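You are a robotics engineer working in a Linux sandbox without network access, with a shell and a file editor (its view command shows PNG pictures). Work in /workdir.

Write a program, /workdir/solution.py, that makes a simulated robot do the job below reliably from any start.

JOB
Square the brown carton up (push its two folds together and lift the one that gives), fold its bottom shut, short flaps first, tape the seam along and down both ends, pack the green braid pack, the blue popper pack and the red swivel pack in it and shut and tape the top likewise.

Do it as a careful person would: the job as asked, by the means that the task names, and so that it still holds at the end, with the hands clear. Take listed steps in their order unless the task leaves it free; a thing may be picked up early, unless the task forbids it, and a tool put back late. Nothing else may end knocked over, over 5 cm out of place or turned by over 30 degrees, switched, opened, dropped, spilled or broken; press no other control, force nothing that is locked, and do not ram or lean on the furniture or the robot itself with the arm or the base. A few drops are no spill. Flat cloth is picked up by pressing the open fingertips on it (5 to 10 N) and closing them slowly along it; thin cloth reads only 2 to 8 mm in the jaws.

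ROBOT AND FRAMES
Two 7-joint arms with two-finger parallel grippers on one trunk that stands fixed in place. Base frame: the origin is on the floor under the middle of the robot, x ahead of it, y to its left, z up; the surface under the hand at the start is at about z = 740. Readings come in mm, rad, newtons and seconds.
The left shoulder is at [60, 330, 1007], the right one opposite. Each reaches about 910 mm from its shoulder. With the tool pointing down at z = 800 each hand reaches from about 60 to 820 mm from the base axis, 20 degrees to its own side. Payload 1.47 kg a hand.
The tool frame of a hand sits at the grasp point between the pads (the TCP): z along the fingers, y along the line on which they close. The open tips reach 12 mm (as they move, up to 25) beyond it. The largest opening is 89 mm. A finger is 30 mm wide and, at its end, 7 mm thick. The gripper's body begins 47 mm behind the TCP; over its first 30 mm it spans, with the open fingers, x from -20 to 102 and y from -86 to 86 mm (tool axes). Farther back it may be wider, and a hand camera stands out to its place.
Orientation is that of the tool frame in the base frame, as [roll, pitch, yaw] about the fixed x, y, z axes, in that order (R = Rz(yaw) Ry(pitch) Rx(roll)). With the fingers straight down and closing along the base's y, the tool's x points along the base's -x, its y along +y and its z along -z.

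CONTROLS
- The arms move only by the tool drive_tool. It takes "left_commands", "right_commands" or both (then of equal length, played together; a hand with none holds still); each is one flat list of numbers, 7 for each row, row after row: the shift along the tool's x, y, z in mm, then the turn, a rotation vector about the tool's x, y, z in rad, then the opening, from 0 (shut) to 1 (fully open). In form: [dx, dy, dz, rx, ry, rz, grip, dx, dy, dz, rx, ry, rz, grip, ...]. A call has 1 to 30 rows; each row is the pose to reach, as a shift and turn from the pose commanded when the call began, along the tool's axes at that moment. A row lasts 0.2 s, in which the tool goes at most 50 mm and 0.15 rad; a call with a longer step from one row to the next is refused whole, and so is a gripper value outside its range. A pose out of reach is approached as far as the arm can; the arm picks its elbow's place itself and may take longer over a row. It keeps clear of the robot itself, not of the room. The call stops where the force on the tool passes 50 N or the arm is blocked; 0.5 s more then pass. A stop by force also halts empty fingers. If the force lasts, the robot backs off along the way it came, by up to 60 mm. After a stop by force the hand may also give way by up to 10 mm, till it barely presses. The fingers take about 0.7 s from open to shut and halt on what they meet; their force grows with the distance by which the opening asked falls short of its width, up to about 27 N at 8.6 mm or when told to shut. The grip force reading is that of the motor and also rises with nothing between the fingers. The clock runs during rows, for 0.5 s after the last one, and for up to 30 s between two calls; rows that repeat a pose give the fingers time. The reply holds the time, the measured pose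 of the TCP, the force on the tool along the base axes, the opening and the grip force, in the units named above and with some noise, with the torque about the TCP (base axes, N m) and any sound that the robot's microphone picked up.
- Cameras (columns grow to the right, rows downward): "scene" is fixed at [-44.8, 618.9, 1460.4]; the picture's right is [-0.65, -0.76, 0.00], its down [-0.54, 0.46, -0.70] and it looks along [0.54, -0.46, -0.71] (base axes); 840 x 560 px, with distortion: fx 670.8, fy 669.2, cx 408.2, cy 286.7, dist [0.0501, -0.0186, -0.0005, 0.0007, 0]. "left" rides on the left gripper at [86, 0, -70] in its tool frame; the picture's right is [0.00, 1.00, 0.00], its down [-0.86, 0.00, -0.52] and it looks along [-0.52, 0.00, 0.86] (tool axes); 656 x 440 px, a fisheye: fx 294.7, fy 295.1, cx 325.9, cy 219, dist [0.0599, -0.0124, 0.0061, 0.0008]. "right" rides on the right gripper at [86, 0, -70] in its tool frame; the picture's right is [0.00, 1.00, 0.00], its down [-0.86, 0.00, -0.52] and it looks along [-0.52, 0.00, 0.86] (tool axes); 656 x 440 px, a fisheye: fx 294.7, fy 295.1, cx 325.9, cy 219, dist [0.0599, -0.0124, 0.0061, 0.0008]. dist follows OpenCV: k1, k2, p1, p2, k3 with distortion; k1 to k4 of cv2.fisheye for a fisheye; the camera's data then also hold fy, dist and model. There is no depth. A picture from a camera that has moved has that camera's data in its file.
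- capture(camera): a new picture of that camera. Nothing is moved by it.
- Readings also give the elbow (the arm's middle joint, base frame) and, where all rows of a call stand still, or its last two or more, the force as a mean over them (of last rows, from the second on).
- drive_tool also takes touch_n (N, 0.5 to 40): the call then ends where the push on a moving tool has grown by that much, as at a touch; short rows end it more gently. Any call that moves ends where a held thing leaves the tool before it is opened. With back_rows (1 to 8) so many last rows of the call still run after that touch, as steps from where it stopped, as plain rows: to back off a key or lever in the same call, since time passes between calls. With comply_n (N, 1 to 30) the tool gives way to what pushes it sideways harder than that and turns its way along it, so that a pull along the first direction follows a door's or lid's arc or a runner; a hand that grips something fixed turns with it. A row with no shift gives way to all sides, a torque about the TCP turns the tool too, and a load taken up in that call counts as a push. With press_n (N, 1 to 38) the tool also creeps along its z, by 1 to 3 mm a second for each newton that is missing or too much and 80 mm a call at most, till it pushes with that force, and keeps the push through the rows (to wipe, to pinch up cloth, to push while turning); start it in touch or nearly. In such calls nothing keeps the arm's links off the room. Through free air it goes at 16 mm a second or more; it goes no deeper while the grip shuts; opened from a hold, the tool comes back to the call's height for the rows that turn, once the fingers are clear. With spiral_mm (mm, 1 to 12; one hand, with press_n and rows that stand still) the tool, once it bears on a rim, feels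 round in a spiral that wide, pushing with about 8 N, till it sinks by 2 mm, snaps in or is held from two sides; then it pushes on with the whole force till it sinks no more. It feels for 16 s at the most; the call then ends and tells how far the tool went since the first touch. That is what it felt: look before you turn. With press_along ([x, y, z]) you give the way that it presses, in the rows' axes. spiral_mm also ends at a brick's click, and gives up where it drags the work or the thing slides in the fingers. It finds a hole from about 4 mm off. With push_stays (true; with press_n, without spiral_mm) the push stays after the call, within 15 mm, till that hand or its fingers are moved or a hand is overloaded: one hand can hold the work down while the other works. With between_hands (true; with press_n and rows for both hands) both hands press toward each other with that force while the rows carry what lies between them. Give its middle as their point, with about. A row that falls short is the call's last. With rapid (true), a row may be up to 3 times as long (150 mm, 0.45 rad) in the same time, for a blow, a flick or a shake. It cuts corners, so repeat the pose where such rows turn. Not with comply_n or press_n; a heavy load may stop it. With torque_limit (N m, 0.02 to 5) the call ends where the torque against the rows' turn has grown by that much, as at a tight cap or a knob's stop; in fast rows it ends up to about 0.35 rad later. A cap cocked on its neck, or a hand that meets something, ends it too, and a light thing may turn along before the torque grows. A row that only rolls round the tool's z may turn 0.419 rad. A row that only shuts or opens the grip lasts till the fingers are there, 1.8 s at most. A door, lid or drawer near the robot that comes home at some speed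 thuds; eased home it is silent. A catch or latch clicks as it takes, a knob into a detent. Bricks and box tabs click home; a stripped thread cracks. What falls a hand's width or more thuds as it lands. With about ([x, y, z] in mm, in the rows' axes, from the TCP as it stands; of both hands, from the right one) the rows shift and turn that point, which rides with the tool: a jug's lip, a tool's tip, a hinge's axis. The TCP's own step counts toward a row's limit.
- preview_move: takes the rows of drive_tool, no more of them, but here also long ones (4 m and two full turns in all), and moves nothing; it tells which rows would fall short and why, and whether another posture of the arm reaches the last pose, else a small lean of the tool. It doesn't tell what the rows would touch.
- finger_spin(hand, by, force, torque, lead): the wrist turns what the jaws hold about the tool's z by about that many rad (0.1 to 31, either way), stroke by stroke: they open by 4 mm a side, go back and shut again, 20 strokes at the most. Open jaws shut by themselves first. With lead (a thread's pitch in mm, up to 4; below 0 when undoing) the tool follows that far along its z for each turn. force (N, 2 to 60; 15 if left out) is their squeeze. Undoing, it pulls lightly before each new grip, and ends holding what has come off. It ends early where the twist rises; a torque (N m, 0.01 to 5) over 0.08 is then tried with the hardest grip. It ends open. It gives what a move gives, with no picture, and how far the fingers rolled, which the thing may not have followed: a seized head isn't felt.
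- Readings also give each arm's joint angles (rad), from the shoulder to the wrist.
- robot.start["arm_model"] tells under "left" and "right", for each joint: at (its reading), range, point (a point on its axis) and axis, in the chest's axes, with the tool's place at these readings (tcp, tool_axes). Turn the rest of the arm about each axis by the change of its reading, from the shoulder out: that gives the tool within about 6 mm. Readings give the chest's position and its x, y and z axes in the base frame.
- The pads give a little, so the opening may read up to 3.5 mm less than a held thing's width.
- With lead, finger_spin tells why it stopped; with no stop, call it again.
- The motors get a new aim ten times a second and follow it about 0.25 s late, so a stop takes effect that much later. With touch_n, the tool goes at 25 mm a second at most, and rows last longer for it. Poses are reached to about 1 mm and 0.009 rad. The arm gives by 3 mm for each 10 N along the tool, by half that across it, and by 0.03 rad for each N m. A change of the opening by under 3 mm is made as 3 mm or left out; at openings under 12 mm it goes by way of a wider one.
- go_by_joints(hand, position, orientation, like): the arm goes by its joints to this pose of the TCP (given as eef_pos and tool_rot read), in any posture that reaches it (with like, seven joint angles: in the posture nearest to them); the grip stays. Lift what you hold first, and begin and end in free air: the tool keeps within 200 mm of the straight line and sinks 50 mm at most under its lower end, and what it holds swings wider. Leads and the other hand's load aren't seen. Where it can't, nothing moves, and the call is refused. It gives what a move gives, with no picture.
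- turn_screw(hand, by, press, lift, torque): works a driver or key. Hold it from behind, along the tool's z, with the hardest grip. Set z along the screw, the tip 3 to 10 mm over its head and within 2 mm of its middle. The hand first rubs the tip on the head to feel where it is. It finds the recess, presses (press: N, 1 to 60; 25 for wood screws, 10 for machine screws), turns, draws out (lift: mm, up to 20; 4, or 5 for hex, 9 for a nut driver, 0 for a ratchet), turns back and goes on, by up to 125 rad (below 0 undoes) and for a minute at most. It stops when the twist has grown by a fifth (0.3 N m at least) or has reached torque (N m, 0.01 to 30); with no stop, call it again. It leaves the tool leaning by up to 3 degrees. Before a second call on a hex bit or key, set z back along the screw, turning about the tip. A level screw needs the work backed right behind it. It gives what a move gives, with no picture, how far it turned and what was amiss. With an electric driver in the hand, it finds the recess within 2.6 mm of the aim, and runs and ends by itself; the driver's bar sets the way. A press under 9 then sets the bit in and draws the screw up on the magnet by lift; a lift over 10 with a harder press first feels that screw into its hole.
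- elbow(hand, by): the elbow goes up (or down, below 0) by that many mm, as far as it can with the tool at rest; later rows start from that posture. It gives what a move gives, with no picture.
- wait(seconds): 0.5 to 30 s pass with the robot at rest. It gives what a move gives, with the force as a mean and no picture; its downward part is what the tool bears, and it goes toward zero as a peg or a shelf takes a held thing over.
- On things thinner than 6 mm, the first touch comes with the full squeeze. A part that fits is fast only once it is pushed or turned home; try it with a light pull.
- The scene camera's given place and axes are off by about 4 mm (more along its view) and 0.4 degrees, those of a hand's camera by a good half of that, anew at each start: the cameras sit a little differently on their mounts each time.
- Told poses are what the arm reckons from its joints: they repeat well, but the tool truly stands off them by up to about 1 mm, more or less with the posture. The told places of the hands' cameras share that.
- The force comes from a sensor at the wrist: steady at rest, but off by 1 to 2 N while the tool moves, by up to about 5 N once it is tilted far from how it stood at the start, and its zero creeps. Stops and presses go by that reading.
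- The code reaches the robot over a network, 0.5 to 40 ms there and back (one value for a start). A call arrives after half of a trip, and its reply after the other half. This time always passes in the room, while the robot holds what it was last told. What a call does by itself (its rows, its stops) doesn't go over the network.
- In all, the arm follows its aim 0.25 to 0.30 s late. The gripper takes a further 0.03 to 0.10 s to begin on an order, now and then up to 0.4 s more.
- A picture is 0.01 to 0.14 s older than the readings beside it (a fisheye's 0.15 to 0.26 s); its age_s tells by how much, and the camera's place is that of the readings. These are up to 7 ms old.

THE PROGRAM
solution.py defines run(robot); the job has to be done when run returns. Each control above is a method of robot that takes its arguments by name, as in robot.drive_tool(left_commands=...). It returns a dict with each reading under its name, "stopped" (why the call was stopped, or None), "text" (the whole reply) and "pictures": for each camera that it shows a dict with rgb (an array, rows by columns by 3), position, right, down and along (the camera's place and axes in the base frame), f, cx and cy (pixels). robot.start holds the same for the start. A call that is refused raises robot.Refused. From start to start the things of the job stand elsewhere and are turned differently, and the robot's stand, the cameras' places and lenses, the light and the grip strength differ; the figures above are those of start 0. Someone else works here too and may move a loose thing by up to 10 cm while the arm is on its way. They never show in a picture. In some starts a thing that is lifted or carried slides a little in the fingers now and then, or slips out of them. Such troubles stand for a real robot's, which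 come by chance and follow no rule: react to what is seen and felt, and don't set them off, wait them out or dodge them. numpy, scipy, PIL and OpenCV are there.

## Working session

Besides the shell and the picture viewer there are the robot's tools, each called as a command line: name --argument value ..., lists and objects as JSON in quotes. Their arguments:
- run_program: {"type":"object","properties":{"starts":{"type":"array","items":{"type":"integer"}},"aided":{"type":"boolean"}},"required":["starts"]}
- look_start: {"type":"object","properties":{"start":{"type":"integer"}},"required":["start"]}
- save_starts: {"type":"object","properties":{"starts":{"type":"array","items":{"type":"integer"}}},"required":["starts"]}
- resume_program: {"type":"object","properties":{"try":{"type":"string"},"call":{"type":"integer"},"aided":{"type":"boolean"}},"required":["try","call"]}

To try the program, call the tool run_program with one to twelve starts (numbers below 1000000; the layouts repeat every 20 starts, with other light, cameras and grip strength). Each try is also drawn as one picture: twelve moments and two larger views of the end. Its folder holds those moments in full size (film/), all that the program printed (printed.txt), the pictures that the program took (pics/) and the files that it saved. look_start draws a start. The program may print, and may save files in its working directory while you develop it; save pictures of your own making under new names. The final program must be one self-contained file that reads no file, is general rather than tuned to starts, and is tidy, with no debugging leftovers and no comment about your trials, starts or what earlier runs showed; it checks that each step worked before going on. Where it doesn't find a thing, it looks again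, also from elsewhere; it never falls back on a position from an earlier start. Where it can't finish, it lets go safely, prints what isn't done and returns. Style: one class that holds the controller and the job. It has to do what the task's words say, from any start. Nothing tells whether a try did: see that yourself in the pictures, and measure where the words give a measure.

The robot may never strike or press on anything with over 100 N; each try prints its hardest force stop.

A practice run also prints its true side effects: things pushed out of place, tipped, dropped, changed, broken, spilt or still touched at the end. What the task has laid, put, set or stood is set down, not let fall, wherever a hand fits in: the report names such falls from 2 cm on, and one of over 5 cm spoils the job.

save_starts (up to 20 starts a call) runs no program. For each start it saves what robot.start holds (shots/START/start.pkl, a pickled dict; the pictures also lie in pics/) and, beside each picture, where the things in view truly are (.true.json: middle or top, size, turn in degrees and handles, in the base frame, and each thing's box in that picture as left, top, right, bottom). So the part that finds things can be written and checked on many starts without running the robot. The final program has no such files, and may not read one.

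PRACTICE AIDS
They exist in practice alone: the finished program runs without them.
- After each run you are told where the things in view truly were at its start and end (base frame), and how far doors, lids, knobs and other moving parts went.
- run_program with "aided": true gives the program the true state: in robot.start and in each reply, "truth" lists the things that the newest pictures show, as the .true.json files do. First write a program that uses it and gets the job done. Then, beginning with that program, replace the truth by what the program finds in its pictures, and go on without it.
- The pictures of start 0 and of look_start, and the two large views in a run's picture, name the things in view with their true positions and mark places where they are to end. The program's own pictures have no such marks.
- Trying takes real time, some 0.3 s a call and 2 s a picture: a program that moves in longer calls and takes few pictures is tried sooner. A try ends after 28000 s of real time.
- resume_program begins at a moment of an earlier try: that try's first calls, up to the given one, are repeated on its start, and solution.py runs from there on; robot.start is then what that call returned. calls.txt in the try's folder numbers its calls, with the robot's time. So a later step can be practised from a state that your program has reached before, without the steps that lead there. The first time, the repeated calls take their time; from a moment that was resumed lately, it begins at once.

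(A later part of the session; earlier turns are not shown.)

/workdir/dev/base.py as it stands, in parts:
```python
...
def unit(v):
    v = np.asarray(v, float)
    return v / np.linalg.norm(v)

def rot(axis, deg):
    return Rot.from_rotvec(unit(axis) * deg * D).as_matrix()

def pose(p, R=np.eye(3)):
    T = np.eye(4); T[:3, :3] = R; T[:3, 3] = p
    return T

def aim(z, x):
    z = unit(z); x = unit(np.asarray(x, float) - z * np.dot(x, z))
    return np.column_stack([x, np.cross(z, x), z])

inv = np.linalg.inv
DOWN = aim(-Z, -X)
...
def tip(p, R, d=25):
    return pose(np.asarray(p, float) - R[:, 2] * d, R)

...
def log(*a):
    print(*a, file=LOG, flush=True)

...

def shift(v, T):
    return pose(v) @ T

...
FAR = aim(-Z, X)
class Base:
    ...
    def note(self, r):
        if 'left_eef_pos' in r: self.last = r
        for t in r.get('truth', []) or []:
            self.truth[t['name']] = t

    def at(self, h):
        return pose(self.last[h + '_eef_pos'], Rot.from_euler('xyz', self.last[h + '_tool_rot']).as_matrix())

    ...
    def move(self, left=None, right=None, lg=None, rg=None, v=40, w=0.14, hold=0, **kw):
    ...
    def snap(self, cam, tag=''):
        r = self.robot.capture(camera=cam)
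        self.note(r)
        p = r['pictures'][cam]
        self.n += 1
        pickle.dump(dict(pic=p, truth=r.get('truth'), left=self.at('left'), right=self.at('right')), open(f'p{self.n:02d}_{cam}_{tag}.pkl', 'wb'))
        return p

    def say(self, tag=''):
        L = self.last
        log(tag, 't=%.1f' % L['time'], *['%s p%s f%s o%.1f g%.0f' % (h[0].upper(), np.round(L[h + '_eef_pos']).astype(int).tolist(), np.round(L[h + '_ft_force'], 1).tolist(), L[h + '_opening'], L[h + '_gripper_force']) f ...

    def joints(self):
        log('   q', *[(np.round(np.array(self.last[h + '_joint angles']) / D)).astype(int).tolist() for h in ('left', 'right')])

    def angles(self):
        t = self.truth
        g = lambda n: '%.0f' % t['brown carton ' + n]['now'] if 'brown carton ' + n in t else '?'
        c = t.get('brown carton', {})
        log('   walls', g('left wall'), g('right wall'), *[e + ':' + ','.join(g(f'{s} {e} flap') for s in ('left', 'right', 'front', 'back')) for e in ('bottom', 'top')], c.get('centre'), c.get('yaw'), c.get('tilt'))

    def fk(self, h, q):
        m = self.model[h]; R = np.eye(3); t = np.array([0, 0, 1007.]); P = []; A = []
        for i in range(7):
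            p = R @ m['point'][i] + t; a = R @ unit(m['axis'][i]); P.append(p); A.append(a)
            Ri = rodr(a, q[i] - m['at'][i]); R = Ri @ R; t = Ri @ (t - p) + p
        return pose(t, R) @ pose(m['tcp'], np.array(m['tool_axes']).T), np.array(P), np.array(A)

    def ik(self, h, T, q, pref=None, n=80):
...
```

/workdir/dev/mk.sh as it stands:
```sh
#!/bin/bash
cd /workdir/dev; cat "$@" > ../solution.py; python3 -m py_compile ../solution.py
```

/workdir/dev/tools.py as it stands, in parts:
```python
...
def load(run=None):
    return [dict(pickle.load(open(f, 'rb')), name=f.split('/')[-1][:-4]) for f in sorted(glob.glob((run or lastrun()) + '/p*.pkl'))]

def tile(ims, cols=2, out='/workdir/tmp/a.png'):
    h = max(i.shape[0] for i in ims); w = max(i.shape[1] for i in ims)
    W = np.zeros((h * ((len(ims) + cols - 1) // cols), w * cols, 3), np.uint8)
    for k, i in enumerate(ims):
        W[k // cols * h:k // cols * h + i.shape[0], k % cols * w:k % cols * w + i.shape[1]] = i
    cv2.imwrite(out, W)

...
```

```bash
cd /workdir/dev; ./lg; python3 tools.py 2 2 3 4 5
```

```text
   walls 89 89 bottom:-0,-0,?,0 top:-0,-0,0,0 [476.0, 88.0, 742.0] -83.0 0
 t=62.6 L p[438, 354, 961] f[0.3, -0.4, 0.4] o0.0 g23 R p[495, -60, 969] f[0.1, 0.1, 0.0] o0.0 g23
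   q [-23, -15, 0, 154, 81, 66, 174] [100, -58, -85, 148, 22, 5, -143]
beside t=75.9 L p[457, 257, 826] f[-0.5, -0.6, 0.5] o61.9 g0 R p[498, -80, 827] f[0.1, 3.4, -2.2] o61.9 g0
touch t=77.2 L p[460, 236, 826] f[-0.9, 6.6, 0.6] o62.3 g1 R p[498, -59, 827] f[1.2, -3.4, -1.4] o62.3 g1
  OFF left 8.1
  OFF right 9.3
squeeze t=78.6 L p[461, 235, 826] f[-2.2, 12.2, 1.2] o63.3 g3 R p[500, -59, 826] f[1.6, -9.6, -2.0] o63.3 g3
  OFF left 7.6
  OFF right 10.1
up t=80.3 L p[461, 235, 913] f[-2.1, 12.9, -0.2] o63.3 g3 R p[500, -59, 913] f[2.0, -10.3, -2.6] o63.6 g3
   walls 89 89 bottom:-0,-0,?,0 top:-0,-0,0,0 [479.0, 90.0, 828.0] -82.0 0
  > left OOR: row 2 (row 2: joint 7 at its end (1 is at the shoulder); short by 0.0 mm and 0.175 rad)
turned t=81.8 L p[461, 235, 913] f[-1.8, 13.0, -0.3] o62.9 g5 R p[500, -59, 913] f[2.2, -10.5, -2.3] o63.3 g4
   q [-16, -11, 5, 155, 91, 57, 176] [115, -52, -92, 142, 25, 6, -130]
   walls 89 89 bottom:-0,-0,0,0 top:-0,-0,0,0 [461.0, 87.0, 830.0] -83.0 13
  > left OOR: row 1 (row 1: joint 7 at its end (1 is at the shoulder); short by 4.0 mm and 0.14 rad) | stopped in row 2 (left hand): the held thing left the tool; the commanded pose is now the measured one
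down t=83.2 L p[461, 236, 913] f[-0.6, 3.4, 0.0] o61.2 g1 R p[499, -60, 909] f[1.1, -1.6, -2.4] o62.3 g1
  > left OOR: row 1 (row 1: joint 7 at its end (1 is at the shoulder); short by 3.0 mm and 0.105 rad)
  > left OOR: row 1 (row 1: joint 7 at its end (1 is at the shoulder); short by 5.0 mm and 0.14 rad)
off t=85.4 L p[461, 235, 913] f[0.0, -0.6, 0.4] o61.2 g0 R p[497, -62, 902] f[0.6, 2.1, -1.5] o61.9 g0
   walls 89 89 bottom:-0,-0,0,0 top:-0,-0,1,0 [419.0, 80.0, 810.0] -83.0 31
brown carton [418.0, 80.0, 801.0] None None
brown carton right wall [471.0, -38.0, 878.0] [433.0, -39.0, 802.0] [-0.89, -0.1, 0.45]
brown carton back wall [495.0, 87.0, 956.0] [508.0, -33.0, 954.0] [-0.89, -0.1, 0.45]
brown carton right bottom flap [391.0, -47.0, 918.0] [429.0, -43.0, 899.0] [-0.44, -0.04, -0.89]
brown carton right top flap [551.0, -28.0, 838.0] [512.0, -33.0, 857.0] [0.44, 0.04, 0.89]
brown carton back bottom flap [412.0, 77.0, 998.0] [450.0, 81.0, 979.0] [0.12, -0.99, 0.0]
brown carton back top flap [578.0, 97.0, 914.0] [540.0, 92.0, 934.0] [-0.12, 0.99, 0.0]
brown carton left wall [442.0, 204.0, 879.0] [480.0, 206.0, 955.0] [-0.89, -0.1, 0.45]
brown carton left bottom flap [362.0, 195.0, 919.0] [401.0, 199.0, 899.0] [0.44, 0.04, 0.89]
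brown carton left top flap [522.0, 214.0, 838.0] [484.0, 209.0, 858.0] [-0.44, -0.04, -0.89]
brown carton front top flap [502.0, 90.0, 760.0] [463.0, 85.0, 778.0] [0.12, -0.99, 0.0]
brown carton inside None None None
brown carton front bottom flap [334.0, 70.0, 843.0] [373.0, 75.0, 823.0] [-0.12, 0.99, 0.0]
```

View /workdir/tmp/a.png

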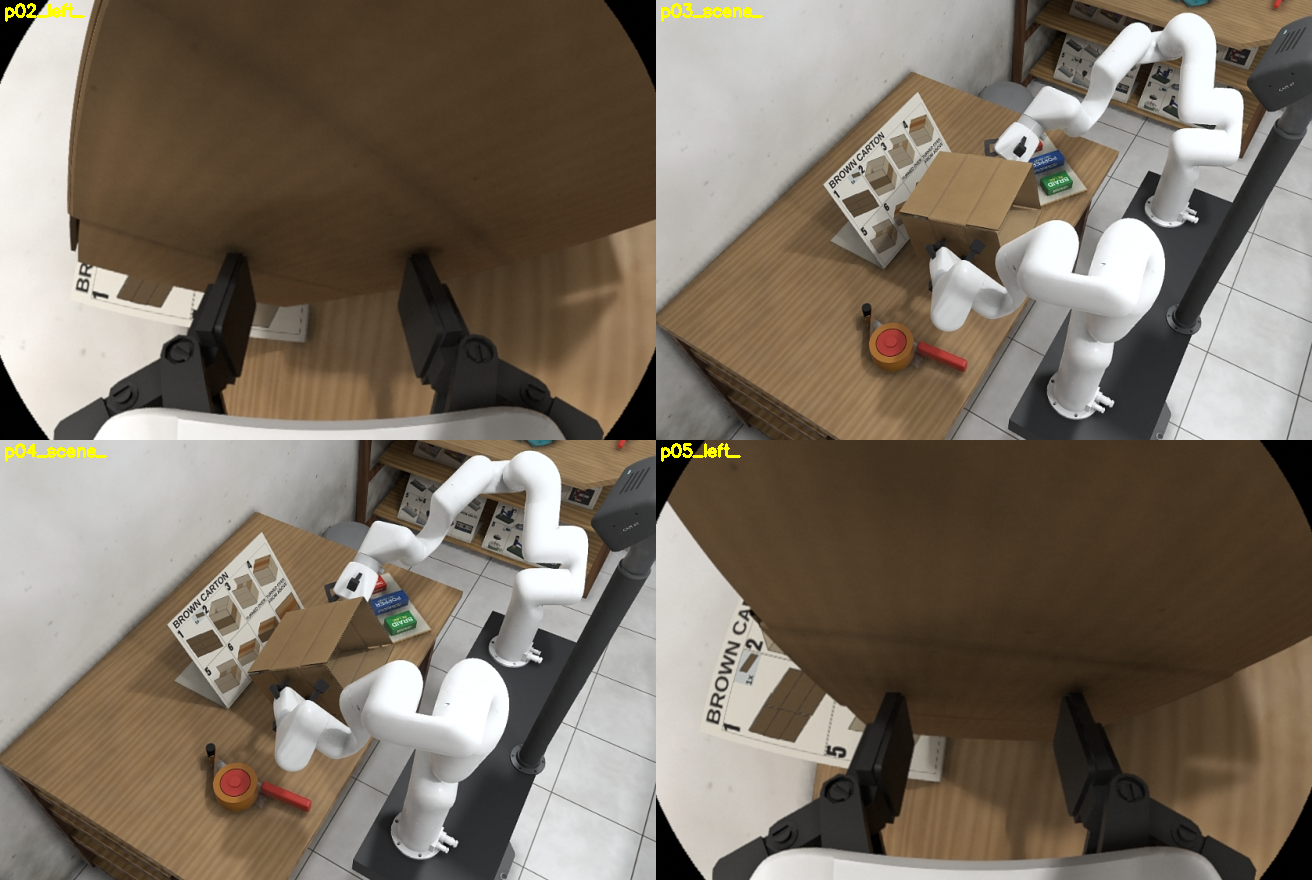

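```bash
cd /workdir/dev; cat > t1.py <<'E'
from base import *
import base
class R: start=pickle.load(open('/workdir/shots/17/start.pkl','rb'))
b=Base(R)
def pred(h,q0,q1,n=12):
    q=np.array(q0)*D; T0=b.fk(h,q)[0]; T1=b.fk(h,np.array(q1)*D)[0]
    rv=Rot.from_matrix(T0[:3,:3].T@T1[:3,:3]).as_rotvec()
    for i in range(1,n+1):
        T=pose(T0[:3,3]+(T1[:3,3]-T0[:3,3])*i/n,T0[:3,:3]@Rot.from_rotvec(rv*i/n).as_matrix())
        q,e=b.ik(h,T,q,n=6)
    print(h,q0,'->',q1,'pred',np.round(q/D).astype(int).tolist())
pred('left',[-14,-15,-3,135,27,66,-21],[-11,8,-1,144,44,38,-41])
pred('right',[28,2,-11,118,24,60,-3],[25,21,-6,126,39,36,-21])
pred('right',[25,21,-6,126,39,36,-21],[39,16,0,109,24,48,16])
pred('left',[39,-17,-14,117,-4,80,-154],[66,-60,-90,140,-20,53,-176])
pred('right',[80,-32,-49,127,-24,76,-138],[126,-29,-104,124,-12,45,-160])
pred('left',[66,-60,-90,140,-20,53,-176],[73,-76,-105,139,-45,49,-167])
pred('right',[126,-29,-104,124,-12,45,-160],[140,-37,-121,127,-21,32,-157])
pred('left',[-62,-40,39,124,24,89,150],[-60,12,35,105,-7,66,157])
E
python3 t1.py
```

```text
left [-14, -15, -3, 135, 27, 66, -21] -> [-11, 8, -1, 144, 44, 38, -41] pred [-11, 8, -1, 144, 44, 38, -41]
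right [28, 2, -11, 118, 24, 60, -3] -> [25, 21, -6, 126, 39, 36, -21] pred [26, 21, -7, 126, 40, 36, -21]
right [25, 21, -6, 126, 39, 36, -21] -> [39, 16, 0, 109, 24, 48, 16] pred [42, 16, -3, 109, 25, 48, 15]
left [39, -17, -14, 117, -4, 80, -154] -> [66, -60, -90, 140, -20, 53, -176] pred [66, -63, -90, 140, -24, 54, -172]
right [80, -32, -49, 127, -24, 76, -138] -> [126, -29, -104, 124, -12, 45, -160] pred [126, -29, -104, 124, -11, 45, -160]
left [66, -60, -90, 140, -20, 53, -176] -> [73, -76, -105, 139, -45, 49, -167] pred [75, -69, -106, 140, -38, 45, -172]
right [126, -29, -104, 124, -12, 45, -160] -> [140, -37, -121, 127, -21, 32, -157] pred [140, -37, -121, 127, -21, 32, -157]
left [-62, -40, 39, 124, 24, 89, 150] -> [-60, 12, 35, 105, -7, 66, 157] pred [-76, 16, 53, 105, -13, 67, 161]
```

```bash
cd /workdir/dev; python3 - <<'E'
s=open('base.py').read()
i=s.index("    def fk(self, h, q):")
s=s[:i]+'''    def fk(self, h, Q):
        m = self.model[h]; n = len(Q)
        R = np.tile(np.eye(3), (n, 1, 1)); t = np.tile([0, 0, 1007.], (n, 1)); P = np.zeros((n, 7, 3)); A = np.zeros((n, 7, 3))
        for i in range(7):
            a = unit(m['axis'][i]); p = np.array(m['point'][i])
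            P[:, i] = R @ p + t; A[:, i] = R @ a
            K = np.cross(np.eye(3), a); d = (Q[:, i] - m['at'][i])[:, None, None]
            R = R @ (np.eye(3) + np.sin(d) * K + (1 - np.cos(d)) * (K @ K))
            t = P[:, i] - R @ p
        return R @ np.array(m['tcp']) + t, R @ np.array(m['tool_axes']).T, P, A

    def ik(self, h, T, Q, n):
        lo, hi = np.array(self.model[h]['range']).T
        for i in range(n + 1):
            p, R, P, A = self.fk(h, Q)
            e = np.hstack([(T[:3, 3] - p) / 300, Rot.from_matrix(T[:3, :3] @ R.transpose(0, 2, 1)).as_rotvec()])
            if i == n: break
            J = np.concatenate([np.cross(A, p[:, None] - P) / 300, A], 2)
            dq = (J @ np.linalg.solve(J.transpose(0, 2, 1) @ J + 0.001 * np.eye(6), e[..., None]))[..., 0]
            Q = np.clip(Q + dq * np.minimum(1, 0.4 / (np.abs(dq).max(1, keepdims=True) + 1e-9)), lo, hi)
        return Q, np.abs(e).max(1), (p, R, P, A)

    def q(self, h):
        return np.array(self.last[h + '_joint angles'])

    def rate(self, h, Q, way):
        lo, hi = np.array(self.model[h]['range']).T
        cost = np.zeros(len(Q)); Qs = []
        for T in way:
            Qn, e, (p, R, P, A) = self.ik(h, T, Q, 3)
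            margin = np.minimum(Qn - lo, hi - Qn).min(1)
            c = 200 * np.maximum(e - .004, 0) + 10 * np.maximum(.35 - margin, 0) + np.maximum(900 - P[:, 3:, 2].min(1), 0) / 50 + np.maximum(1200 - P[:, 3, 2], 0) / 200
            c += 10 * np.maximum(np.abs(Qn - Q).max(1) - .35, 0) + 5 * np.maximum(Qn[:, 3] - 2.7, 0)
            cost = np.maximum(cost, c); Q = Qn; Qs.append(Q)
        return cost, np.array(Qs)

    def posture(self, h, way):
        way = fine(way, 40, .15)
        lo, hi = np.array(self.model[h]['range']).T
        Q = np.random.default_rng(0).uniform(np.maximum(lo, [-2, -1, -2, .8, -2.6, -1.2, -2.6]), np.minimum(hi, [2, 1, 2, 2.6, 2.6, 2.4, 2.6]), (150, 7))
        Q, e, _ = self.ik(h, way[0], Q, 25)
        Q = Q[e < .003]
        if not len(Q): return None, 99, None
        cost, Qs = self.rate(h, Q, way)
        k = np.argmin(cost + .03 * np.abs(Q - self.q(h)).sum(1))
        return Q[k], cost[k], Qs[:, k]

    def jump(self, h, T, *more):
        q, c, Qs = self.posture(h, [T, *more])
        log('jump', h, 'cost %.2f' % c, np.round(Qs[0] / D).astype(int).tolist(), np.round(Qs[-1] / D).astype(int).tolist())
        r = self.robot.go_by_joints(hand=h, position=[float(a) for a in T[:3, 3]], orientation=[float(a) for a in Rot.from_matrix(T[:3, :3]).as_euler('xyz')], like=[float(a) for a in q])
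        self.note(r)
        self.cmd[h] = T if np.linalg.norm(self.at(h)[:3, 3] - T[:3, 3]) < 3 else self.at(h)
        if r['stopped']: log('jump stopped', r['stopped'])
'''
s=s.replace("def shift(v, T):","""def fine(way, v, w):
    out = [way[0]]
    for A, B in zip(way, way[1:]):
        rv = Rot.from_matrix(A[:3, :3].T @ B[:3, :3]).as_rotvec(); d = B[:3, 3] - A[:3, 3]
        k = max(1, int(np.ceil(max(np.linalg.norm(d) / v, np.linalg.norm(rv) / w) - 1e-6)))
        out += [pose(A[:3, 3] + d * j / k, A[:3, :3] @ Rot.from_rotvec(rv * j / k).as_matrix()) for j in range(1, k + 1)]
    return out

def shift(v, T):""")
open('base.py','w').write(s)
E
cat > t1.py <<'E'
from base import *
class R: start=pickle.load(open('/workdir/shots/17/start.pkl','rb'))
b=Base(R)
def hand(Rc,s,a,cc,gap,gam,cam):
    Ra = Rc @ rot(Y, a)
    R = Ra @ aim([0, -s * np.cos(gam * D), -np.sin(gam * D)], Z*cam)
    return pose(cc + Ra @ [0, s * (122 + gap), 0] - R @ [15*cam, 0, 17], R)
t0=time.time()
for x,y in ((420,100),(476,88),(600,200),(450,200)):
  for cam in (1,-1):
    for h,s in (('left',1),('right',-1)):
        c=np.array([x,y,828.]); Rc=np.eye(3)
        H=lambda a,z,g: hand(Rc,s,a,c+[0,0,z],g,35,cam)
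        way=[H(-45,120,60),H(-45,0,25),H(-45,0,0),H(-45,87,0)]+[H(a,87,0) for a in range(-35,46,10)]+[H(45,48,0),H(45,48,50)]
        q,cost,Qs=b.posture(h,way)
        print(x,y,cam,h,round(cost,2),np.round(Qs[0]/D).astype(int),np.round(Qs[-1]/D).astype(int))
print(time.time()-t0)
E
python3 t1.py
```

```text
420 100 1 left 1.92 [  52  -91  -89  158  -39   42 -109] [  93  -69 -102  120   -9   81  -58]
420 100 1 right 0.8 [-19  10  16 155 -75 -58 -35] [  -6   50   12   97 -129  -77   85]
420 100 -1 left 0.36 [-16 -15 -14 153  69  72  -7] [-14  24  -7 116  41  98  75]
420 100 -1 right 0.26 [ 54 -25 -35 157 104  31 -11] [ 46  27 -45 123  70  97  78]
476 88 1 left 0.79 [  65  -62  -84  152    8   27 -141] [ 115  -50 -122  108   13   83  -75]
476 88 1 right 0.79 [  97  -59  -91  157  -20   -8 -105] [ 125  -58 -111  116   12   60  -62]
476 88 -1 left 0.26 [ 24  -9 -46 145  72  65  -5] [ 15  39 -41 102  56 113  70]
476 88 -1 right 0.26 [ 66 -16 -52 148  99  36  -9] [ 45  40 -51 110  75 107  79]
600 200 1 left 0.83 [ -93   61   80  116    9   44 -145] [-42  75  47  44   7 115 -71]
600 200 1 right 0.9 [ -44   58   75  127  -11  -10 -106] [-21  67  56  76  17  68 -57]
600 200 -1 left 0.68 [-25  21  -7 110  71  79  -1] [-23  69  -6  40  47 124  94]
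600 200 -1 right 0.34 [ 34  17 -12 118 108  42  -1] [ 19  52 -11  72  69  92 102]
450 200 1 left 0.75 [  53  -64  -87  142    2   48 -144] [ 105  -53 -123  100    5   95  -78]
450 200 1 right 0.73 [ 125  -48  -94  155   -7  -29 -101] [ 139  -54 -112  119   24   47  -64]
450 200 -1 left 0.26 [-23   1 -19 136  63  83 -10] [-19  36 -14  97  37 110  71]
450 200 -1 right 0.26 [ 82  -9 -49 143 124  29 -18] [ 55  35 -45 113  82  96  86]
2.3724212646484375
```

```bash
cd /workdir/dev; cat > e4.py <<'E'

def quarter(b, c, Rc, sign, z1, gam=35, sq=3):
    def hand(s, a, cc, gap):
        Ra = Rc @ rot(Y, a)
        R = Ra @ aim([0, -s * np.cos(gam * D), -np.sin(gam * D)], -Z)
        contact = cc + Ra @ [0, s * (122 + gap), 0]
        return pose(contact - R @ [-15, 0, 21], R)
    a0 = -45 * sign
    both = lambda a, cc, gap: dict(left=hand(1, a, cc, gap), right=hand(-1, a, cc, gap))
    up = np.array([c[0], c[1], 915])
    for h, s in (('left', 1), ('right', -1)):
        b.jump(h, hand(s, a0, c + [0, 0, 120], 60), hand(s, a0, c, 25), hand(s, a0, up, 0), hand(s, 0, up, 0), hand(s, -a0, up, 0))
    b.joints()
    b.move(**both(a0, c, 25), lg=.7, rg=.7); b.say('beside')
    b.move(**both(a0, c, 0), v=8); b.say('touch')
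    b.move(**both(a0, c, -sq), v=3, hold=2); b.say('squeeze')
    b.move(**both(a0, up, -sq), v=15); b.say('up')
    way = [both(a, up, -sq) for a in np.linspace(a0, -a0, 13)[1:]]
    b.move(left=[w['left'] for w in way], right=[w['right'] for w in way]); b.say('turned'); b.joints(); b.angles()
    dn = np.array([c[0], c[1], z1])
    b.move(**both(-a0, dn, -sq), v=8); b.say('down')
    b.move(**both(-a0, dn, 4), v=3); b.move(**both(-a0, dn, 50)); b.say('off'); b.angles()
    b.move(**both(-a0, dn + [0, 0, 180], 70))

def run(robot):
    b = Base(robot)
    t = b.truth
    b.snap('left'); b.angles(); b.say()
    Rc = rot(Z, t['brown carton']['yaw'] + 90)
    c = np.array(t['brown carton']['centre']); c[2] = 828
    b.move(right=shift([0, -100, 60], b.cmd['right']))
    quarter(b, c, Rc, 1, 876)
    b.snap('scene')
    for k, v in t.items():
        if 'brown' in k: log(k, v.get('centre'), v.get('pivot'))
    # short flaps, both at once
    o = np.array([c[0], c[1], 876 + 46.5])
    def flap(s, a, r=70):
        R = Rc @ FAR
        n = np.array([0, s * np.cos(a * D), np.sin(a * D)]); d = np.array([0, -s * np.sin(a * D), np.cos(a * D)])
        edge = o + Rc @ (np.array([0, s * 120, 0]) + r * d + 2 * n)
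        return tip(edge + Rc @ [0, s * 7, 0], R)
    for h, s in (('left', 1), ('right', -1)):
        b.jump(h, shift([0, s * 20, 90], flap(s, 0)), flap(s, 0), flap(s, 90))
    b.move(left=shift([0, 15, 0], flap(1, 0)), right=shift([0, -15, 0], flap(-1, 0)), lg=0, rg=0)
    b.snap('left'); b.snap('right')
    for a in (20, 45, 70, 90, 45, 0):
        b.move(left=flap(1, a, 68 - a / 5), right=flap(-1, a, 68 - a / 5), v=8, hold=2); b.say(a); b.angles()
    b.snap('scene')
E
./mk.sh base.py e4.py
```

```text
(no output)
```

resume_program --try "009_start17" --call 33 --aided true

```text
start 17: the program ran to its end; ended at 101 s after 26 calls; force stops 0; side effects: none; picture: runs/011_start17/film.png
truly, at the start (base frame, mm): brown carton middle [460.0, 193.0, 742.0], turned -82.0 degrees; green braid pack middle [383.0, -242.0, 769.0], turned 54.0 degrees; brown carton inside top [416.0, 188.0, 828.0], turned -82.0 degrees; blue popper pack middle [456.0, -295.0, 770.0], turned 54.0 degrees; red swivel pack middle [529.0, -347.0, 767.0], turned 54.0 degrees; order board middle [456.0, -295.0, 747.0], turned 54.0 degrees; brown carton right bottom flap middle [398.0, -22.0, 745.0], turned to -0.0 degrees (shut 90.0, open 0.0); brown carton left wall middle [455.0, 228.0, 749.0], turned to 2.0 degrees (shut 90.0, open 0.0); brown carton left bottom flap middle [366.0, 216.0, 749.0], turned to 0.0 degrees (shut 90.0, open 0.0); brown carton front bottom flap middle [367.0, 181.0, 742.0], turned to 0.0 degrees (shut 90.0, open 0.0); brown carton right wall middle [487.0, -10.0, 745.0], turned to 2.0 degrees (shut 90.0, open 0.0); brown carton back bottom flap middle [389.0, 13.0, 752.0], turned to 0.0 degrees (shut 90.0, open 0.0); brown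 carton left top flap middle [544.0, 240.0, 749.0], turned to 0.0 degrees (shut 90.0, open 0.0); brown carton back wall middle [482.0, 25.0, 752.0], turned to 178.0 degrees (shut 90.0, open 0.0); brown carton front top flap middle [553.0, 206.0, 742.0], turned to 0.0 degrees (shut 90.0, open 0.0); brown carton back top flap middle [575.0, 38.0, 752.0], turned to 0.0 degrees (shut 90.0, open 0.0)
truly, at the end (base frame, mm): brown carton middle [392.0, 78.0, 876.0], turned -82.0 degrees; green braid pack middle [383.0, -242.0, 769.0], turned 54.0 degrees; brown carton inside top [478.0, 90.0, 921.0], turned -82.0 degrees; blue popper pack middle [456.0, -295.0, 770.0], turned 54.0 degrees; red swivel pack middle [529.0, -347.0, 767.0], turned 54.0 degrees; brown carton left bottom flap middle [465.0, 180.0, 955.0], turned to 43.3 degrees (shut 90.0, open 0.0); brown carton right bottom flap middle [491.0, -3.0, 955.0], turned to 42.9 degrees (shut 90.0, open 0.0); brown carton left wall middle [461.0, 209.0, 876.0], turned to 88.7 degrees (shut 90.0, open 0.0); brown carton right wall middle [495.0, -32.0, 876.0], turned to 88.7 degrees (shut 90.0, open 0.0); brown carton front bottom flap middle [392.0, 78.0, 970.0], turned to 0.0 degrees (shut 90.0, open 0.0); brown carton back bottom flap middle [564.0, 99.0, 970.0], turned to 0.0 degrees (shut 90.0, open 0.0); brown carton back wall middle [564.0, 99.0, 876.0], turned to 91.3 degrees (shut 90.0, open 0.0); brown carton left top flap middle [461.0, 209.0, 787.0], turned to -0.0 degrees (shut 90.0, open 0.0); brown carton right top flap middle [494.0, -32.0, 787.0], turned to -0.0 degrees (shut 90.0, open 0.0); brown carton front top flap middle [392.0, 78.0, 783.0], turned to 0.3 degrees (shut 90.0, open 0.0); brown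 carton back top flap middle [564.0, 99.0, 783.0], turned to 0.2 degrees (shut 90.0, open 0.0)
truly, parts that move: brown carton right bottom flap turns from 90 (shut) to 0 (open) degrees: -0 at the start, -0 to 85.5 on the way, 42.9 at the end; brown carton left wall turns from 90 (shut) to 0 (open) degrees: 2 at the start, 2 to 89.6 on the way, 88.7 at the end; brown carton left bottom flap turns from 90 (shut) to 0 (open) degrees: 0 at the start, 0 to 86.3 on the way, 43.3 at the end; brown carton front bottom flap turns from 90 (shut) to 0 (open) degrees: 0 at the start, 0 to 0 on the way, 0 at the end; brown carton right wall turns from 90 (shut) to 0 (open) degrees: 2 at the start, 2 to 89.6 on the way, 88.7 at the end; brown carton back bottom flap turns from 90 (shut) to 0 (open) degrees: 0 at the start, 0 to 0 on the way, 0 at the end; brown carton left top flap turns from 90 (shut) to 0 (open) degrees: 0 at the start, 0 to 0 on the way, -0 at the end; brown carton back wall turns from 90 (shut) to 0 (open) degrees: 178 at the start, 90.4 to 178 on the way, 91.3 at the end
```

```bash
cd /workdir/dev; ./lg; python3 tools.py 2 2 3 4 5
```

```text
   walls 89 89 bottom:-0,-0,0,0 top:-0,-0,0,0 [476.0, 88.0, 742.0] -83.0 0
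 t=62.6 L p[438, 354, 961] f[0.3, -0.4, 0.4] o0.0 g23 R p[495, -60, 969] f[0.1, 0.1, 0.0] o0.0 g23
jump left cost 0.23 [-25, -16, 0, 154, 80, 66, -5] [-20, 19, 6, 118, 48, 92, 87]
jump right cost 0.23 [13, -2, -7, 141, 92, 55, -4] [13, 31, -5, 99, 58, 93, 93]
   q [-26, -16, 1, 154, 80, 67, -6] [16, -2, -9, 141, 92, 55, -4]
beside t=71.1 L p[455, 259, 828] f[-0.3, -0.7, 0.5] o61.9 g0 R p[497, -83, 828] f[0.0, 3.3, -2.2] o61.9 g0
touch t=72.4 L p[458, 236, 828] f[-1.1, 2.6, 1.0] o62.3 g0 R p[495, -59, 828] f[0.8, 0.6, -2.2] o62.3 g0
squeeze t=73.5 L p[458, 236, 828] f[-1.0, 6.3, 0.5] o62.3 g1 R p[495, -59, 828] f[0.6, -3.7, -1.4] o62.3 g1
up t=75.3 L p[458, 235, 914] f[-1.4, 6.9, -0.4] o62.3 g1 R p[495, -60, 914] f[0.8, -3.5, -2.6] o62.3 g1
turned t=78.3 L p[459, 235, 915] f[-0.9, 7.1, 0.4] o62.9 g2 R p[496, -60, 914] f[3.2, -6.9, -2.1] o62.9 g1
   q [-19, 19, 6, 118, 48, 92, 87] [13, 32, -6, 99, 58, 93, 93]
   walls 89 89 bottom:-0,-0,0,0 top:-0,-0,0,0 [393.0, 79.0, 914.0] -83.0 90
down t=79.8 L p[459, 236, 876] f[-0.7, 8.3, 2.1] o62.9 g2 R p[496, -59, 876] f[3.6, -6.3, 0.9] o62.9 g1
off t=82.6 L p[451, 284, 876] f[0.4, -0.6, 0.9] o61.9 g0 R p[500, -109, 876] f[2.2, 0.8, -1.2] o61.9 g0
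   walls 89 89 bottom:-0,-0,0,0 top:-0,-0,0,-0 [392.0, 78.0, 876.0] -83.0 90
brown carton [392.0, 78.0, 876.0] None
brown carton right wall [494.0, -32.0, 876.0] [409.0, -40.0, 876.0]
brown carton back wall [564.0, 99.0, 876.0] [578.0, -21.0, 876.0]
brown carton right bottom flap [493.0, -32.0, 966.0] [493.0, -32.0, 923.0]
brown carton right top flap [493.0, -32.0, 787.0] [493.0, -32.0, 830.0]
brown carton back bottom flap [564.0, 99.0, 970.0] [564.0, 99.0, 927.0]
brown carton back top flap [564.0, 99.0, 783.0] [564.0, 99.0, 826.0]
brown carton left wall [462.0, 209.0, 876.0] [547.0, 217.0, 876.0]
brown carton left bottom flap [462.0, 209.0, 966.0] [462.0, 209.0, 923.0]
brown carton left top flap [462.0, 209.0, 787.0] [462.0, 209.0, 830.0]
brown carton front bottom flap [392.0, 78.0, 970.0] [392.0, 78.0, 927.0]
brown carton front top flap [392.0, 78.0, 783.0] [392.0, 78.0, 826.0]
brown carton inside None None
jump left cost 0.00 [-25, -15, 32, 107, 8, 86, 13] [-21, -4, 45, 123, 3, 60, 29]
jump right cost 0.00 [38, 7, -6, 85, 1, 88, 24] [43, 17, -3, 98, 1, 65, 33]
20 t=91.9 L p[463, 195, 1009] f[0.3, 3.8, 1.8] o0.0 g21 R p[490, -20, 1009] f[-0.2, -3.6, 1.9] o0.0 g21
   walls 89 89 bottom:22,22,0,0 top:-0,-0,0,0 [392.0, 78.0, 876.0] -82.0 90
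45 t=93.7 L p[466, 174, 993] f[0.3, 1.6, 4.4] o0.0 g21 R p[487, 3, 993] f[0.9, -1.3, 3.4] o0.0 g21
   walls 89 89 bottom:44,44,0,0 top:-0,-0,0,0 [392.0, 78.0, 876.0] -82.0 90
70 t=95.4 L p[467, 162, 971] f[0.0, -0.6, 5.2] o0.0 g21 R p[486, 13, 971] f[0.9, 0.5, 5.0] o0.0 g21
   walls 89 89 bottom:67,66,0,0 top:-0,-0,0,-0 [392.0, 78.0, 876.0] -82.0 90
90 t=96.9 L p[468, 162, 952] f[0.1, -1.6, 4.9] o0.0 g20 R p[486, 14, 953] f[-0.1, 2.2, 4.4] o0.0 g21
   walls 89 89 bottom:86,86,0,0 top:-0,-0,0,0 [392.0, 78.0, 876.0] -82.0 90
45 t=99.0 L p[466, 174, 991] f[0.3, 0.1, 1.0] o0.0 g20 R p[487, 2, 991] f[-0.1, 0.0, 0.2] o0.0 g21
   walls 89 89 bottom:45,44,0,0 top:-0,-0,0,0 [392.0, 78.0, 876.0] -82.0 90
0 t=101.3 L p[460, 216, 1015] f[0.3, -0.3, 0.4] o0.0 g21 R p[492, -40, 1015] f[0.0, 0.2, 0.1] o0.0 g21
   walls 89 89 bottom:43,43,0,0 top:-0,-0,0,0 [392.0, 78.0, 876.0] -82.0 90
```

View /workdir/tmp/a.png

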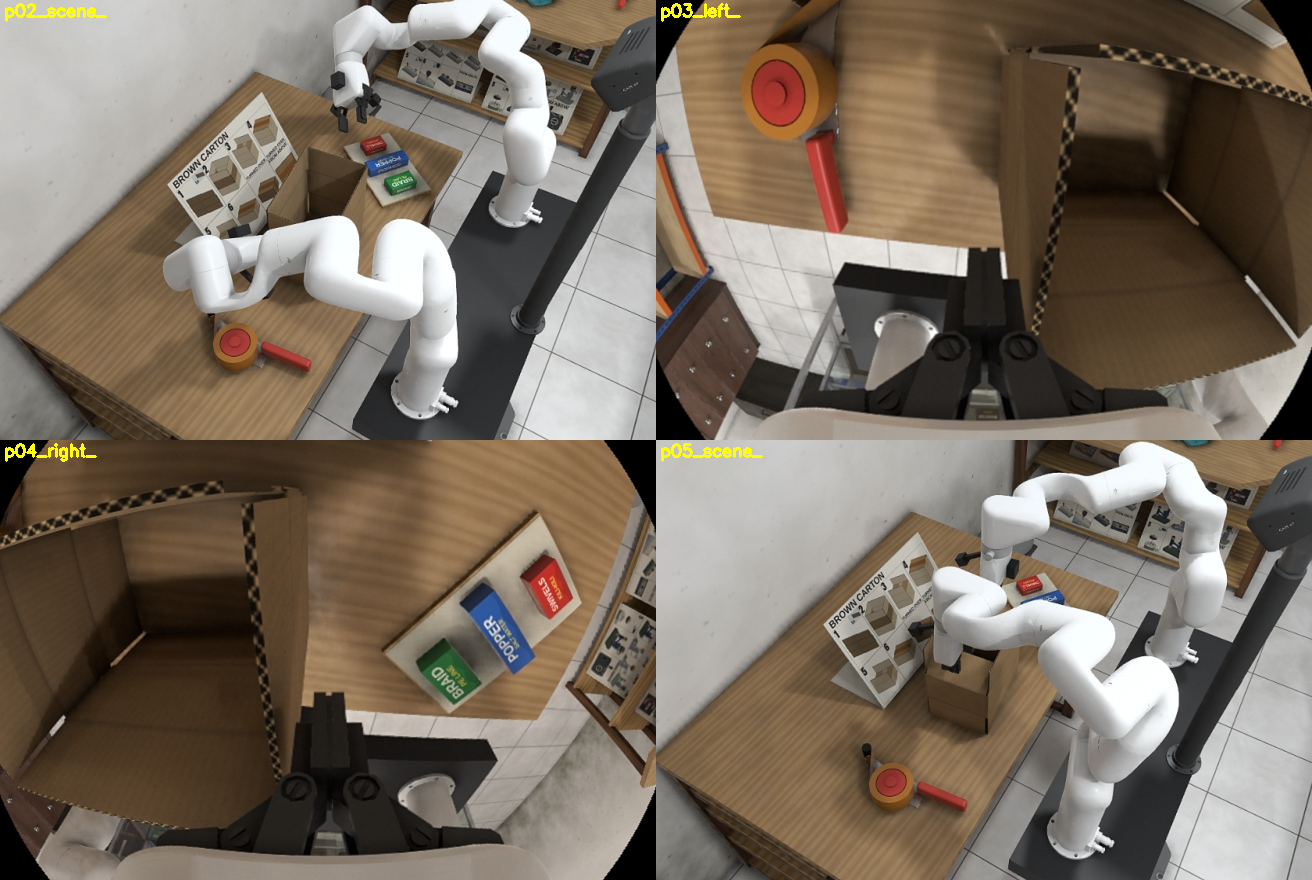

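```bash
cd /workdir/dev; cat > gun.py <<'E'

ROLLER = np.array([142., -50, 0])
def grip_in_gun(beta=35, x=-52):
    return pose([x, -17, 3], aim([np.sin(beta * D), 0, -np.cos(beta * D)], X))

def gun_at(roller, travel, psi):
    gz = np.cross(Z, travel)
    gx = -np.cos(psi * D) * np.asarray(travel) - np.sin(psi * D) * Z
    R = np.column_stack([gx, np.cross(gz, gx), gz])
    return pose(np.asarray(roller) - R @ ROLLER, R)

def gun_err(b, H):
    g = b.truth['red tape gun']; G = b.at('left') @ inv(H)
    log('   gun', g['centre'], 'err in gun', np.round(G[:3, :3].T @ (g['centre'] - G[:3, 3]), 1), 'handle', np.round(G[:3, :3].T @ (g['handles'][0] - G[:3, 3]), 1) if 'handles' in g else None, 'tq', b.last['left_ft_torque'])
E
cat > e5.py <<'E'

def run(robot):
    b = Base(robot)
    t = b.truth
    g = t['red tape gun']
    G = pose(g['centre'], rot(Z, g['yaw'])); H = grip_in_gun()
    c = np.array(t['brown carton']['centre']); Rc = rot(Z, t['brown carton']['yaw'] + 90); c[2] = 740
    W = lambda *p: c + Rc @ p
    tr = Rc @ Y
    U = lambda y, z, psi: gun_at(W(0, y, z + 12), tr, psi) @ H
    b.jump('right', tip(W(0, -250, 150), Rc @ rot(X, 20) @ FAR))
    b.move(right=tip(W(0, -250, 25), Rc @ rot(X, 20) @ FAR), rg=0.5)
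    b.move(right=tip(W(0, -250, 0), Rc @ rot(X, 20) @ FAR), touch_n=12, v=3); b.say()
    b.jump('left', shift([0, 0, 150], G @ H), G @ H, shift([0, 0, 200], G @ H), U(-60, 100, 60), U(-60, 10, 60), U(150, 10, 60))
    b.move(left=shift([0, 0, 40], G @ H), lg=.55); b.snap('left')
    b.move(left=G @ H, v=10); b.say('at')
    b.move(lg=0, hold=3); b.say('shut'); gun_err(b, H); b.snap('left')
    b.move(left=shift([0, 0, 20], G @ H), v=5, hold=3); b.say('lift'); gun_err(b, H)
    b.move(left=shift([0, 0, 200], G @ H), v=20, hold=3); b.say('lift'); gun_err(b, H); b.snap('left')
    b.move(left=U(-60, 100, 60), w=.08, hold=3); b.say('upright'); gun_err(b, H); b.snap('left'); b.joints()
    b.move(left=U(-60, 25, 60), hold=2); b.say()
    b.move(left=U(-60, 0, 60), touch_n=4, v=3); b.say('touch'); gun_err(b, H)
    b.snap('right')
    G1 = b.cmd['left']
    for d in (20, 50, 100):
        b.move(left=shift(tr * d - Z * 3, G1), v=6, hold=0); b.say(d); gun_err(b, H)
    b.snap('right'); b.snap('scene')
    b.move(left=shift(tr * 100 + Z * 40, G1), v=6, hold=2); b.say('up'); b.snap('right')
    b.move(left=shift(tr * 140 + Z * 100, G1), v=6, hold=2); b.say('up'); b.snap('right'); b.snap('scene')
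    log(list(t))
E
./mk.sh base.py gun.py e5.py; sed -i "s/    t = b.truth\n    g = t/XX/" e5.py; python3 - <<'E'
s=open('/workdir/dev/e5.py').read()
s=s.replace("    g = t['red tape gun']\n","    if 'red tape gun' not in t: b.move(left=pose([400,430,1050], DOWN)); b.snap('left')\n    g = t['red tape gun']\n")
open('/workdir/dev/e5.py','w').write(s)
E
./mk.sh base.py gun.py e5.py
```

```text
(no output)
```

run_program --starts '[17]' --aided true

```text
start 17: the program ran to its end; ended at 46 s after 30 calls; force stops 0; side effects: parcel back is still touched; tape gun is still touched; picture: runs/012_start17/film.png
truly, at the start (base frame, mm): brown carton middle [460.0, 193.0, 742.0], turned -82.0 degrees; green braid pack middle [383.0, -242.0, 769.0], turned 54.0 degrees; brown carton inside top [416.0, 188.0, 828.0], turned -82.0 degrees; blue popper pack middle [456.0, -295.0, 770.0], turned 54.0 degrees; red swivel pack middle [529.0, -347.0, 767.0], turned 54.0 degrees; order board middle [456.0, -295.0, 747.0], turned 54.0 degrees; brown carton right bottom flap middle [398.0, -22.0, 745.0], turned to -0.0 degrees (shut 90.0, open 0.0); brown carton left wall middle [455.0, 228.0, 749.0], turned to 2.0 degrees (shut 90.0, open 0.0); brown carton left bottom flap middle [366.0, 216.0, 749.0], turned to 0.0 degrees (shut 90.0, open 0.0); brown carton front bottom flap middle [367.0, 181.0, 742.0], turned to 0.0 degrees (shut 90.0, open 0.0); brown carton right wall middle [487.0, -10.0, 745.0], turned to 2.0 degrees (shut 90.0, open 0.0); brown carton back bottom flap middle [389.0, 13.0, 752.0], turned to 0.0 degrees (shut 90.0, open 0.0); brown carton left top flap middle [544.0, 240.0, 749.0], turned to 0.0 degrees (shut 90.0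, open 0.0); brown carton back wall middle [482.0, 25.0, 752.0], turned to 178.0 degrees (shut 90.0, open 0.0); brown carton front top flap middle [553.0, 206.0, 742.0], turned to 0.0 degrees (shut 90.0, open 0.0); brown carton back top flap middle [575.0, 38.0, 752.0], turned to 0.0 degrees (shut 90.0, open 0.0)
truly, at the end (base frame, mm): brown carton middle [459.0, 204.0, 746.0], turned -82.0 degrees; green braid pack middle [383.0, -242.0, 769.0], turned 54.0 degrees; brown carton inside top [415.0, 195.0, 833.0], turned -82.0 degrees; blue popper pack middle [456.0, -295.0, 770.0], turned 54.0 degrees; red tape gun middle [445.0, 299.0, 1015.0], turned -82.0 degrees; brown carton back wall middle [482.0, 35.0, 750.0], turned to 178.0 degrees (shut 90.0, open 0.0); brown carton right top flap middle [576.0, 13.0, 742.0], turned to 0.0 degrees (shut 90.0, open 0.0); brown carton back top flap middle [575.0, 48.0, 750.0], turned to 0.0 degrees (shut 90.0, open 0.0); brown carton back bottom flap middle [389.0, 22.0, 750.0], turned to 0.0 degrees (shut 90.0, open 0.0); order board middle [456.0, -295.0, 747.0], turned 54.0 degrees; carton leaflet middle [757.0, 60.0, 873.0], turned -90.0 degrees; brown carton front top flap middle [552.0, 217.0, 746.0], turned to -0.0 degrees (shut 90.0, open 0.0); brown carton front bottom flap middle [366.0, 191.0, 746.0], turned to -0.0 degrees (shut 90.0, open 0.0); brown carton left wall middle [454.0, 238.0, 754.0], turned to 2.0 degrees (shut 90.0, open 0.0); brown carton left top flap middle [543.0, 251.0, 754.0], turned to 0.0 degrees (shut 90.0, open 0.0); brown carton left bottom flap middle [365.0, 226.0, 754.0], turned to 0.0 degrees (shut 90.0, open 0.0)
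truly, parts that move: brown carton right bottom flap turns from 90 (shut) to 0 (open) degrees: -0 at the start, -0 to -0 on the way, 0 at the end; brown carton left wall turns from 90 (shut) to 0 (open) degrees: 2 at the start, 2 to 2 on the way, 2 at the end; brown carton left bottom flap turns from 90 (shut) to 0 (open) degrees: 0 at the start, 0 to 0 on the way, 0 at the end; brown carton front bottom flap turns from 90 (shut) to 0 (open) degrees: 0 at the start, 0 to 0 on the way, -0 at the end; brown carton right wall turns from 90 (shut) to 0 (open) degrees: 2 at the start, 2 to 2 on the way, 2 at the end; brown carton back bottom flap turns from 90 (shut) to 0 (open) degrees: 0 at the start, 0 to 0 on the way, 0 at the end; brown carton left top flap turns from 90 (shut) to 0 (open) degrees: 0 at the start, 0 to 0 on the way, 0 at the end; brown carton back wall turns from 90 (shut) to 0 (open) degrees: 178 at the start, 178 to 178 on the way, 178 at the end
```

```bash
cd /workdir/dev; ./lg; python3 tools.py 3
```

```text
jump right cost 0.00 [76, 13, -54, 119, 37, 55, -7] [76, 13, -54, 119, 37, 55, -7]
 t=8.9 L p[400, 430, 1050] f[0.0, -0.1, 0.5] o88.7 g0 R p[498, -65, 766] f[0.8, -1.9, 5.6] o46.7 g2
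jump left cost 2.25 [33, -62, -61, 165, -79, 41, 41] [34, -50, -72, 154, -162, -5, -41]
at t=16.5 L p[411, 424, 772] f[-0.4, -0.4, 0.4] o48.8 g0 R p[498, -65, 766] f[0.8, -1.6, 4.9] o46.4 g1
shut t=18.2 L p[411, 424, 772] f[0.4, -0.6, 0.6] o22.0 g28 R p[498, -65, 766] f[1.2, -1.5, 4.6] o46.7 g1
   gun [460.0, 447.0, 769.0] err in gun [-0.4 -0.3 -0.5] handle [-94.1 -16.9  -0.5] tq [0.14, -0.02, -0.03]
lift t=20.2 L p[410, 423, 792] f[-0.2, -0.1, -4.0] o22.0 g28 R p[498, -65, 766] f[0.8, -1.6, 4.8] o46.7 g2
   gun [459.0, 447.0, 788.0] err in gun [-0.4  0.5 -0.6] handle [-93.3 -17.1   0.1] tq [-0.11, 0.28, 0.01]
lift t=23.1 L p[410, 424, 971] f[-0.4, -0.1, -4.2] o22.0 g28 R p[498, -65, 766] f[1.0, -1.4, 4.7] o46.7 g0
   gun [460.0, 447.0, 968.0] err in gun [ 0.   0.1 -0.4] handle [-93.8 -16.4  -0.2] tq [-0.11, 0.25, 0.01]
upright t=31.8 L p[456, 201, 1036] f[-0.4, -0.5, -4.3] o22.0 g28 R p[498, -65, 766] f[1.0, -1.5, 4.7] o46.4 g1
   gun [465.0, 161.0, 1000.0] err in gun [-0.2  0.1 -0.7] handle [-93.4 -17.2  -0. ] tq [0.25, 0.0, 0.08]
   q [49, -47, -35, 159, -101, 22, -60] [62, 31, -38, 120, 60, 44, -27]
 t=33.1 L p[456, 201, 961] f[-0.3, -0.5, -4.0] o22.0 g28 R p[498, -65, 766] f[1.1, -1.5, 4.7] o46.7 g0
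  > stopped in row 6 (left hand): touch
touch t=34.9 L p[456, 201, 951] f[-0.6, -0.6, -1.7] o22.0 g28 R p[498, -64, 767] f[-0.4, 1.0, 2.7] o46.0 g0
   gun [465.0, 161.0, 915.0] err in gun [-0.6  0.3 -0.9] handle [-93.9 -16.5  -0. ] tq [0.05, 0.05, 0.06]
20 t=36.2 L p[453, 221, 950] f[-0.3, -1.6, 3.1] o22.0 g28 R p[498, -64, 767] f[-0.4, 1.0, 2.8] o46.0 g0
   gun [462.0, 180.0, 915.0] err in gun [-0.5  0.6 -0.5] handle [-93.4 -17.2  -0.2] tq [-0.43, -0.04, 0.1]
50 t=37.8 L p[448, 250, 949] f[0.0, -1.2, 2.1] o22.0 g28 R p[498, -65, 767] f[-0.6, 0.0, 3.6] o46.4 g0
   gun [458.0, 210.0, 914.0] err in gun [-0.3  0.3 -1.5] handle [-93.5 -16.8  -0. ] tq [-0.28, -0.11, 0.12]
100 t=40.1 L p[442, 300, 949] f[-0.1, -0.5, -0.1] o22.0 g28 R p[498, -65, 767] f[0.0, 0.0, 3.4] o46.4 g0
   gun [451.0, 260.0, 913.0] err in gun [-0.1  0.3 -0.9] handle [-94.1 -17.    0.6] tq [-0.02, -0.01, 0.09]
up t=42.6 L p[441, 300, 991] f[-0.2, -0.7, -4.1] o22.0 g28 R p[498, -64, 767] f[0.4, 1.3, 2.6] o46.0 g0
up t=46.2 L p[436, 339, 1052] f[-0.1, -0.4, -4.1] o22.0 g28 R p[498, -64, 766] f[0.3, 1.3, 2.5] o46.0 g0
['brown carton', 'green braid pack', 'brown carton inside', 'blue popper pack', 'red swivel pack', 'order board', 'brown carton right bottom flap', 'brown carton left wall', 'brown carton left bottom flap', 'brown carton front bottom flap', 'brown carton right
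```

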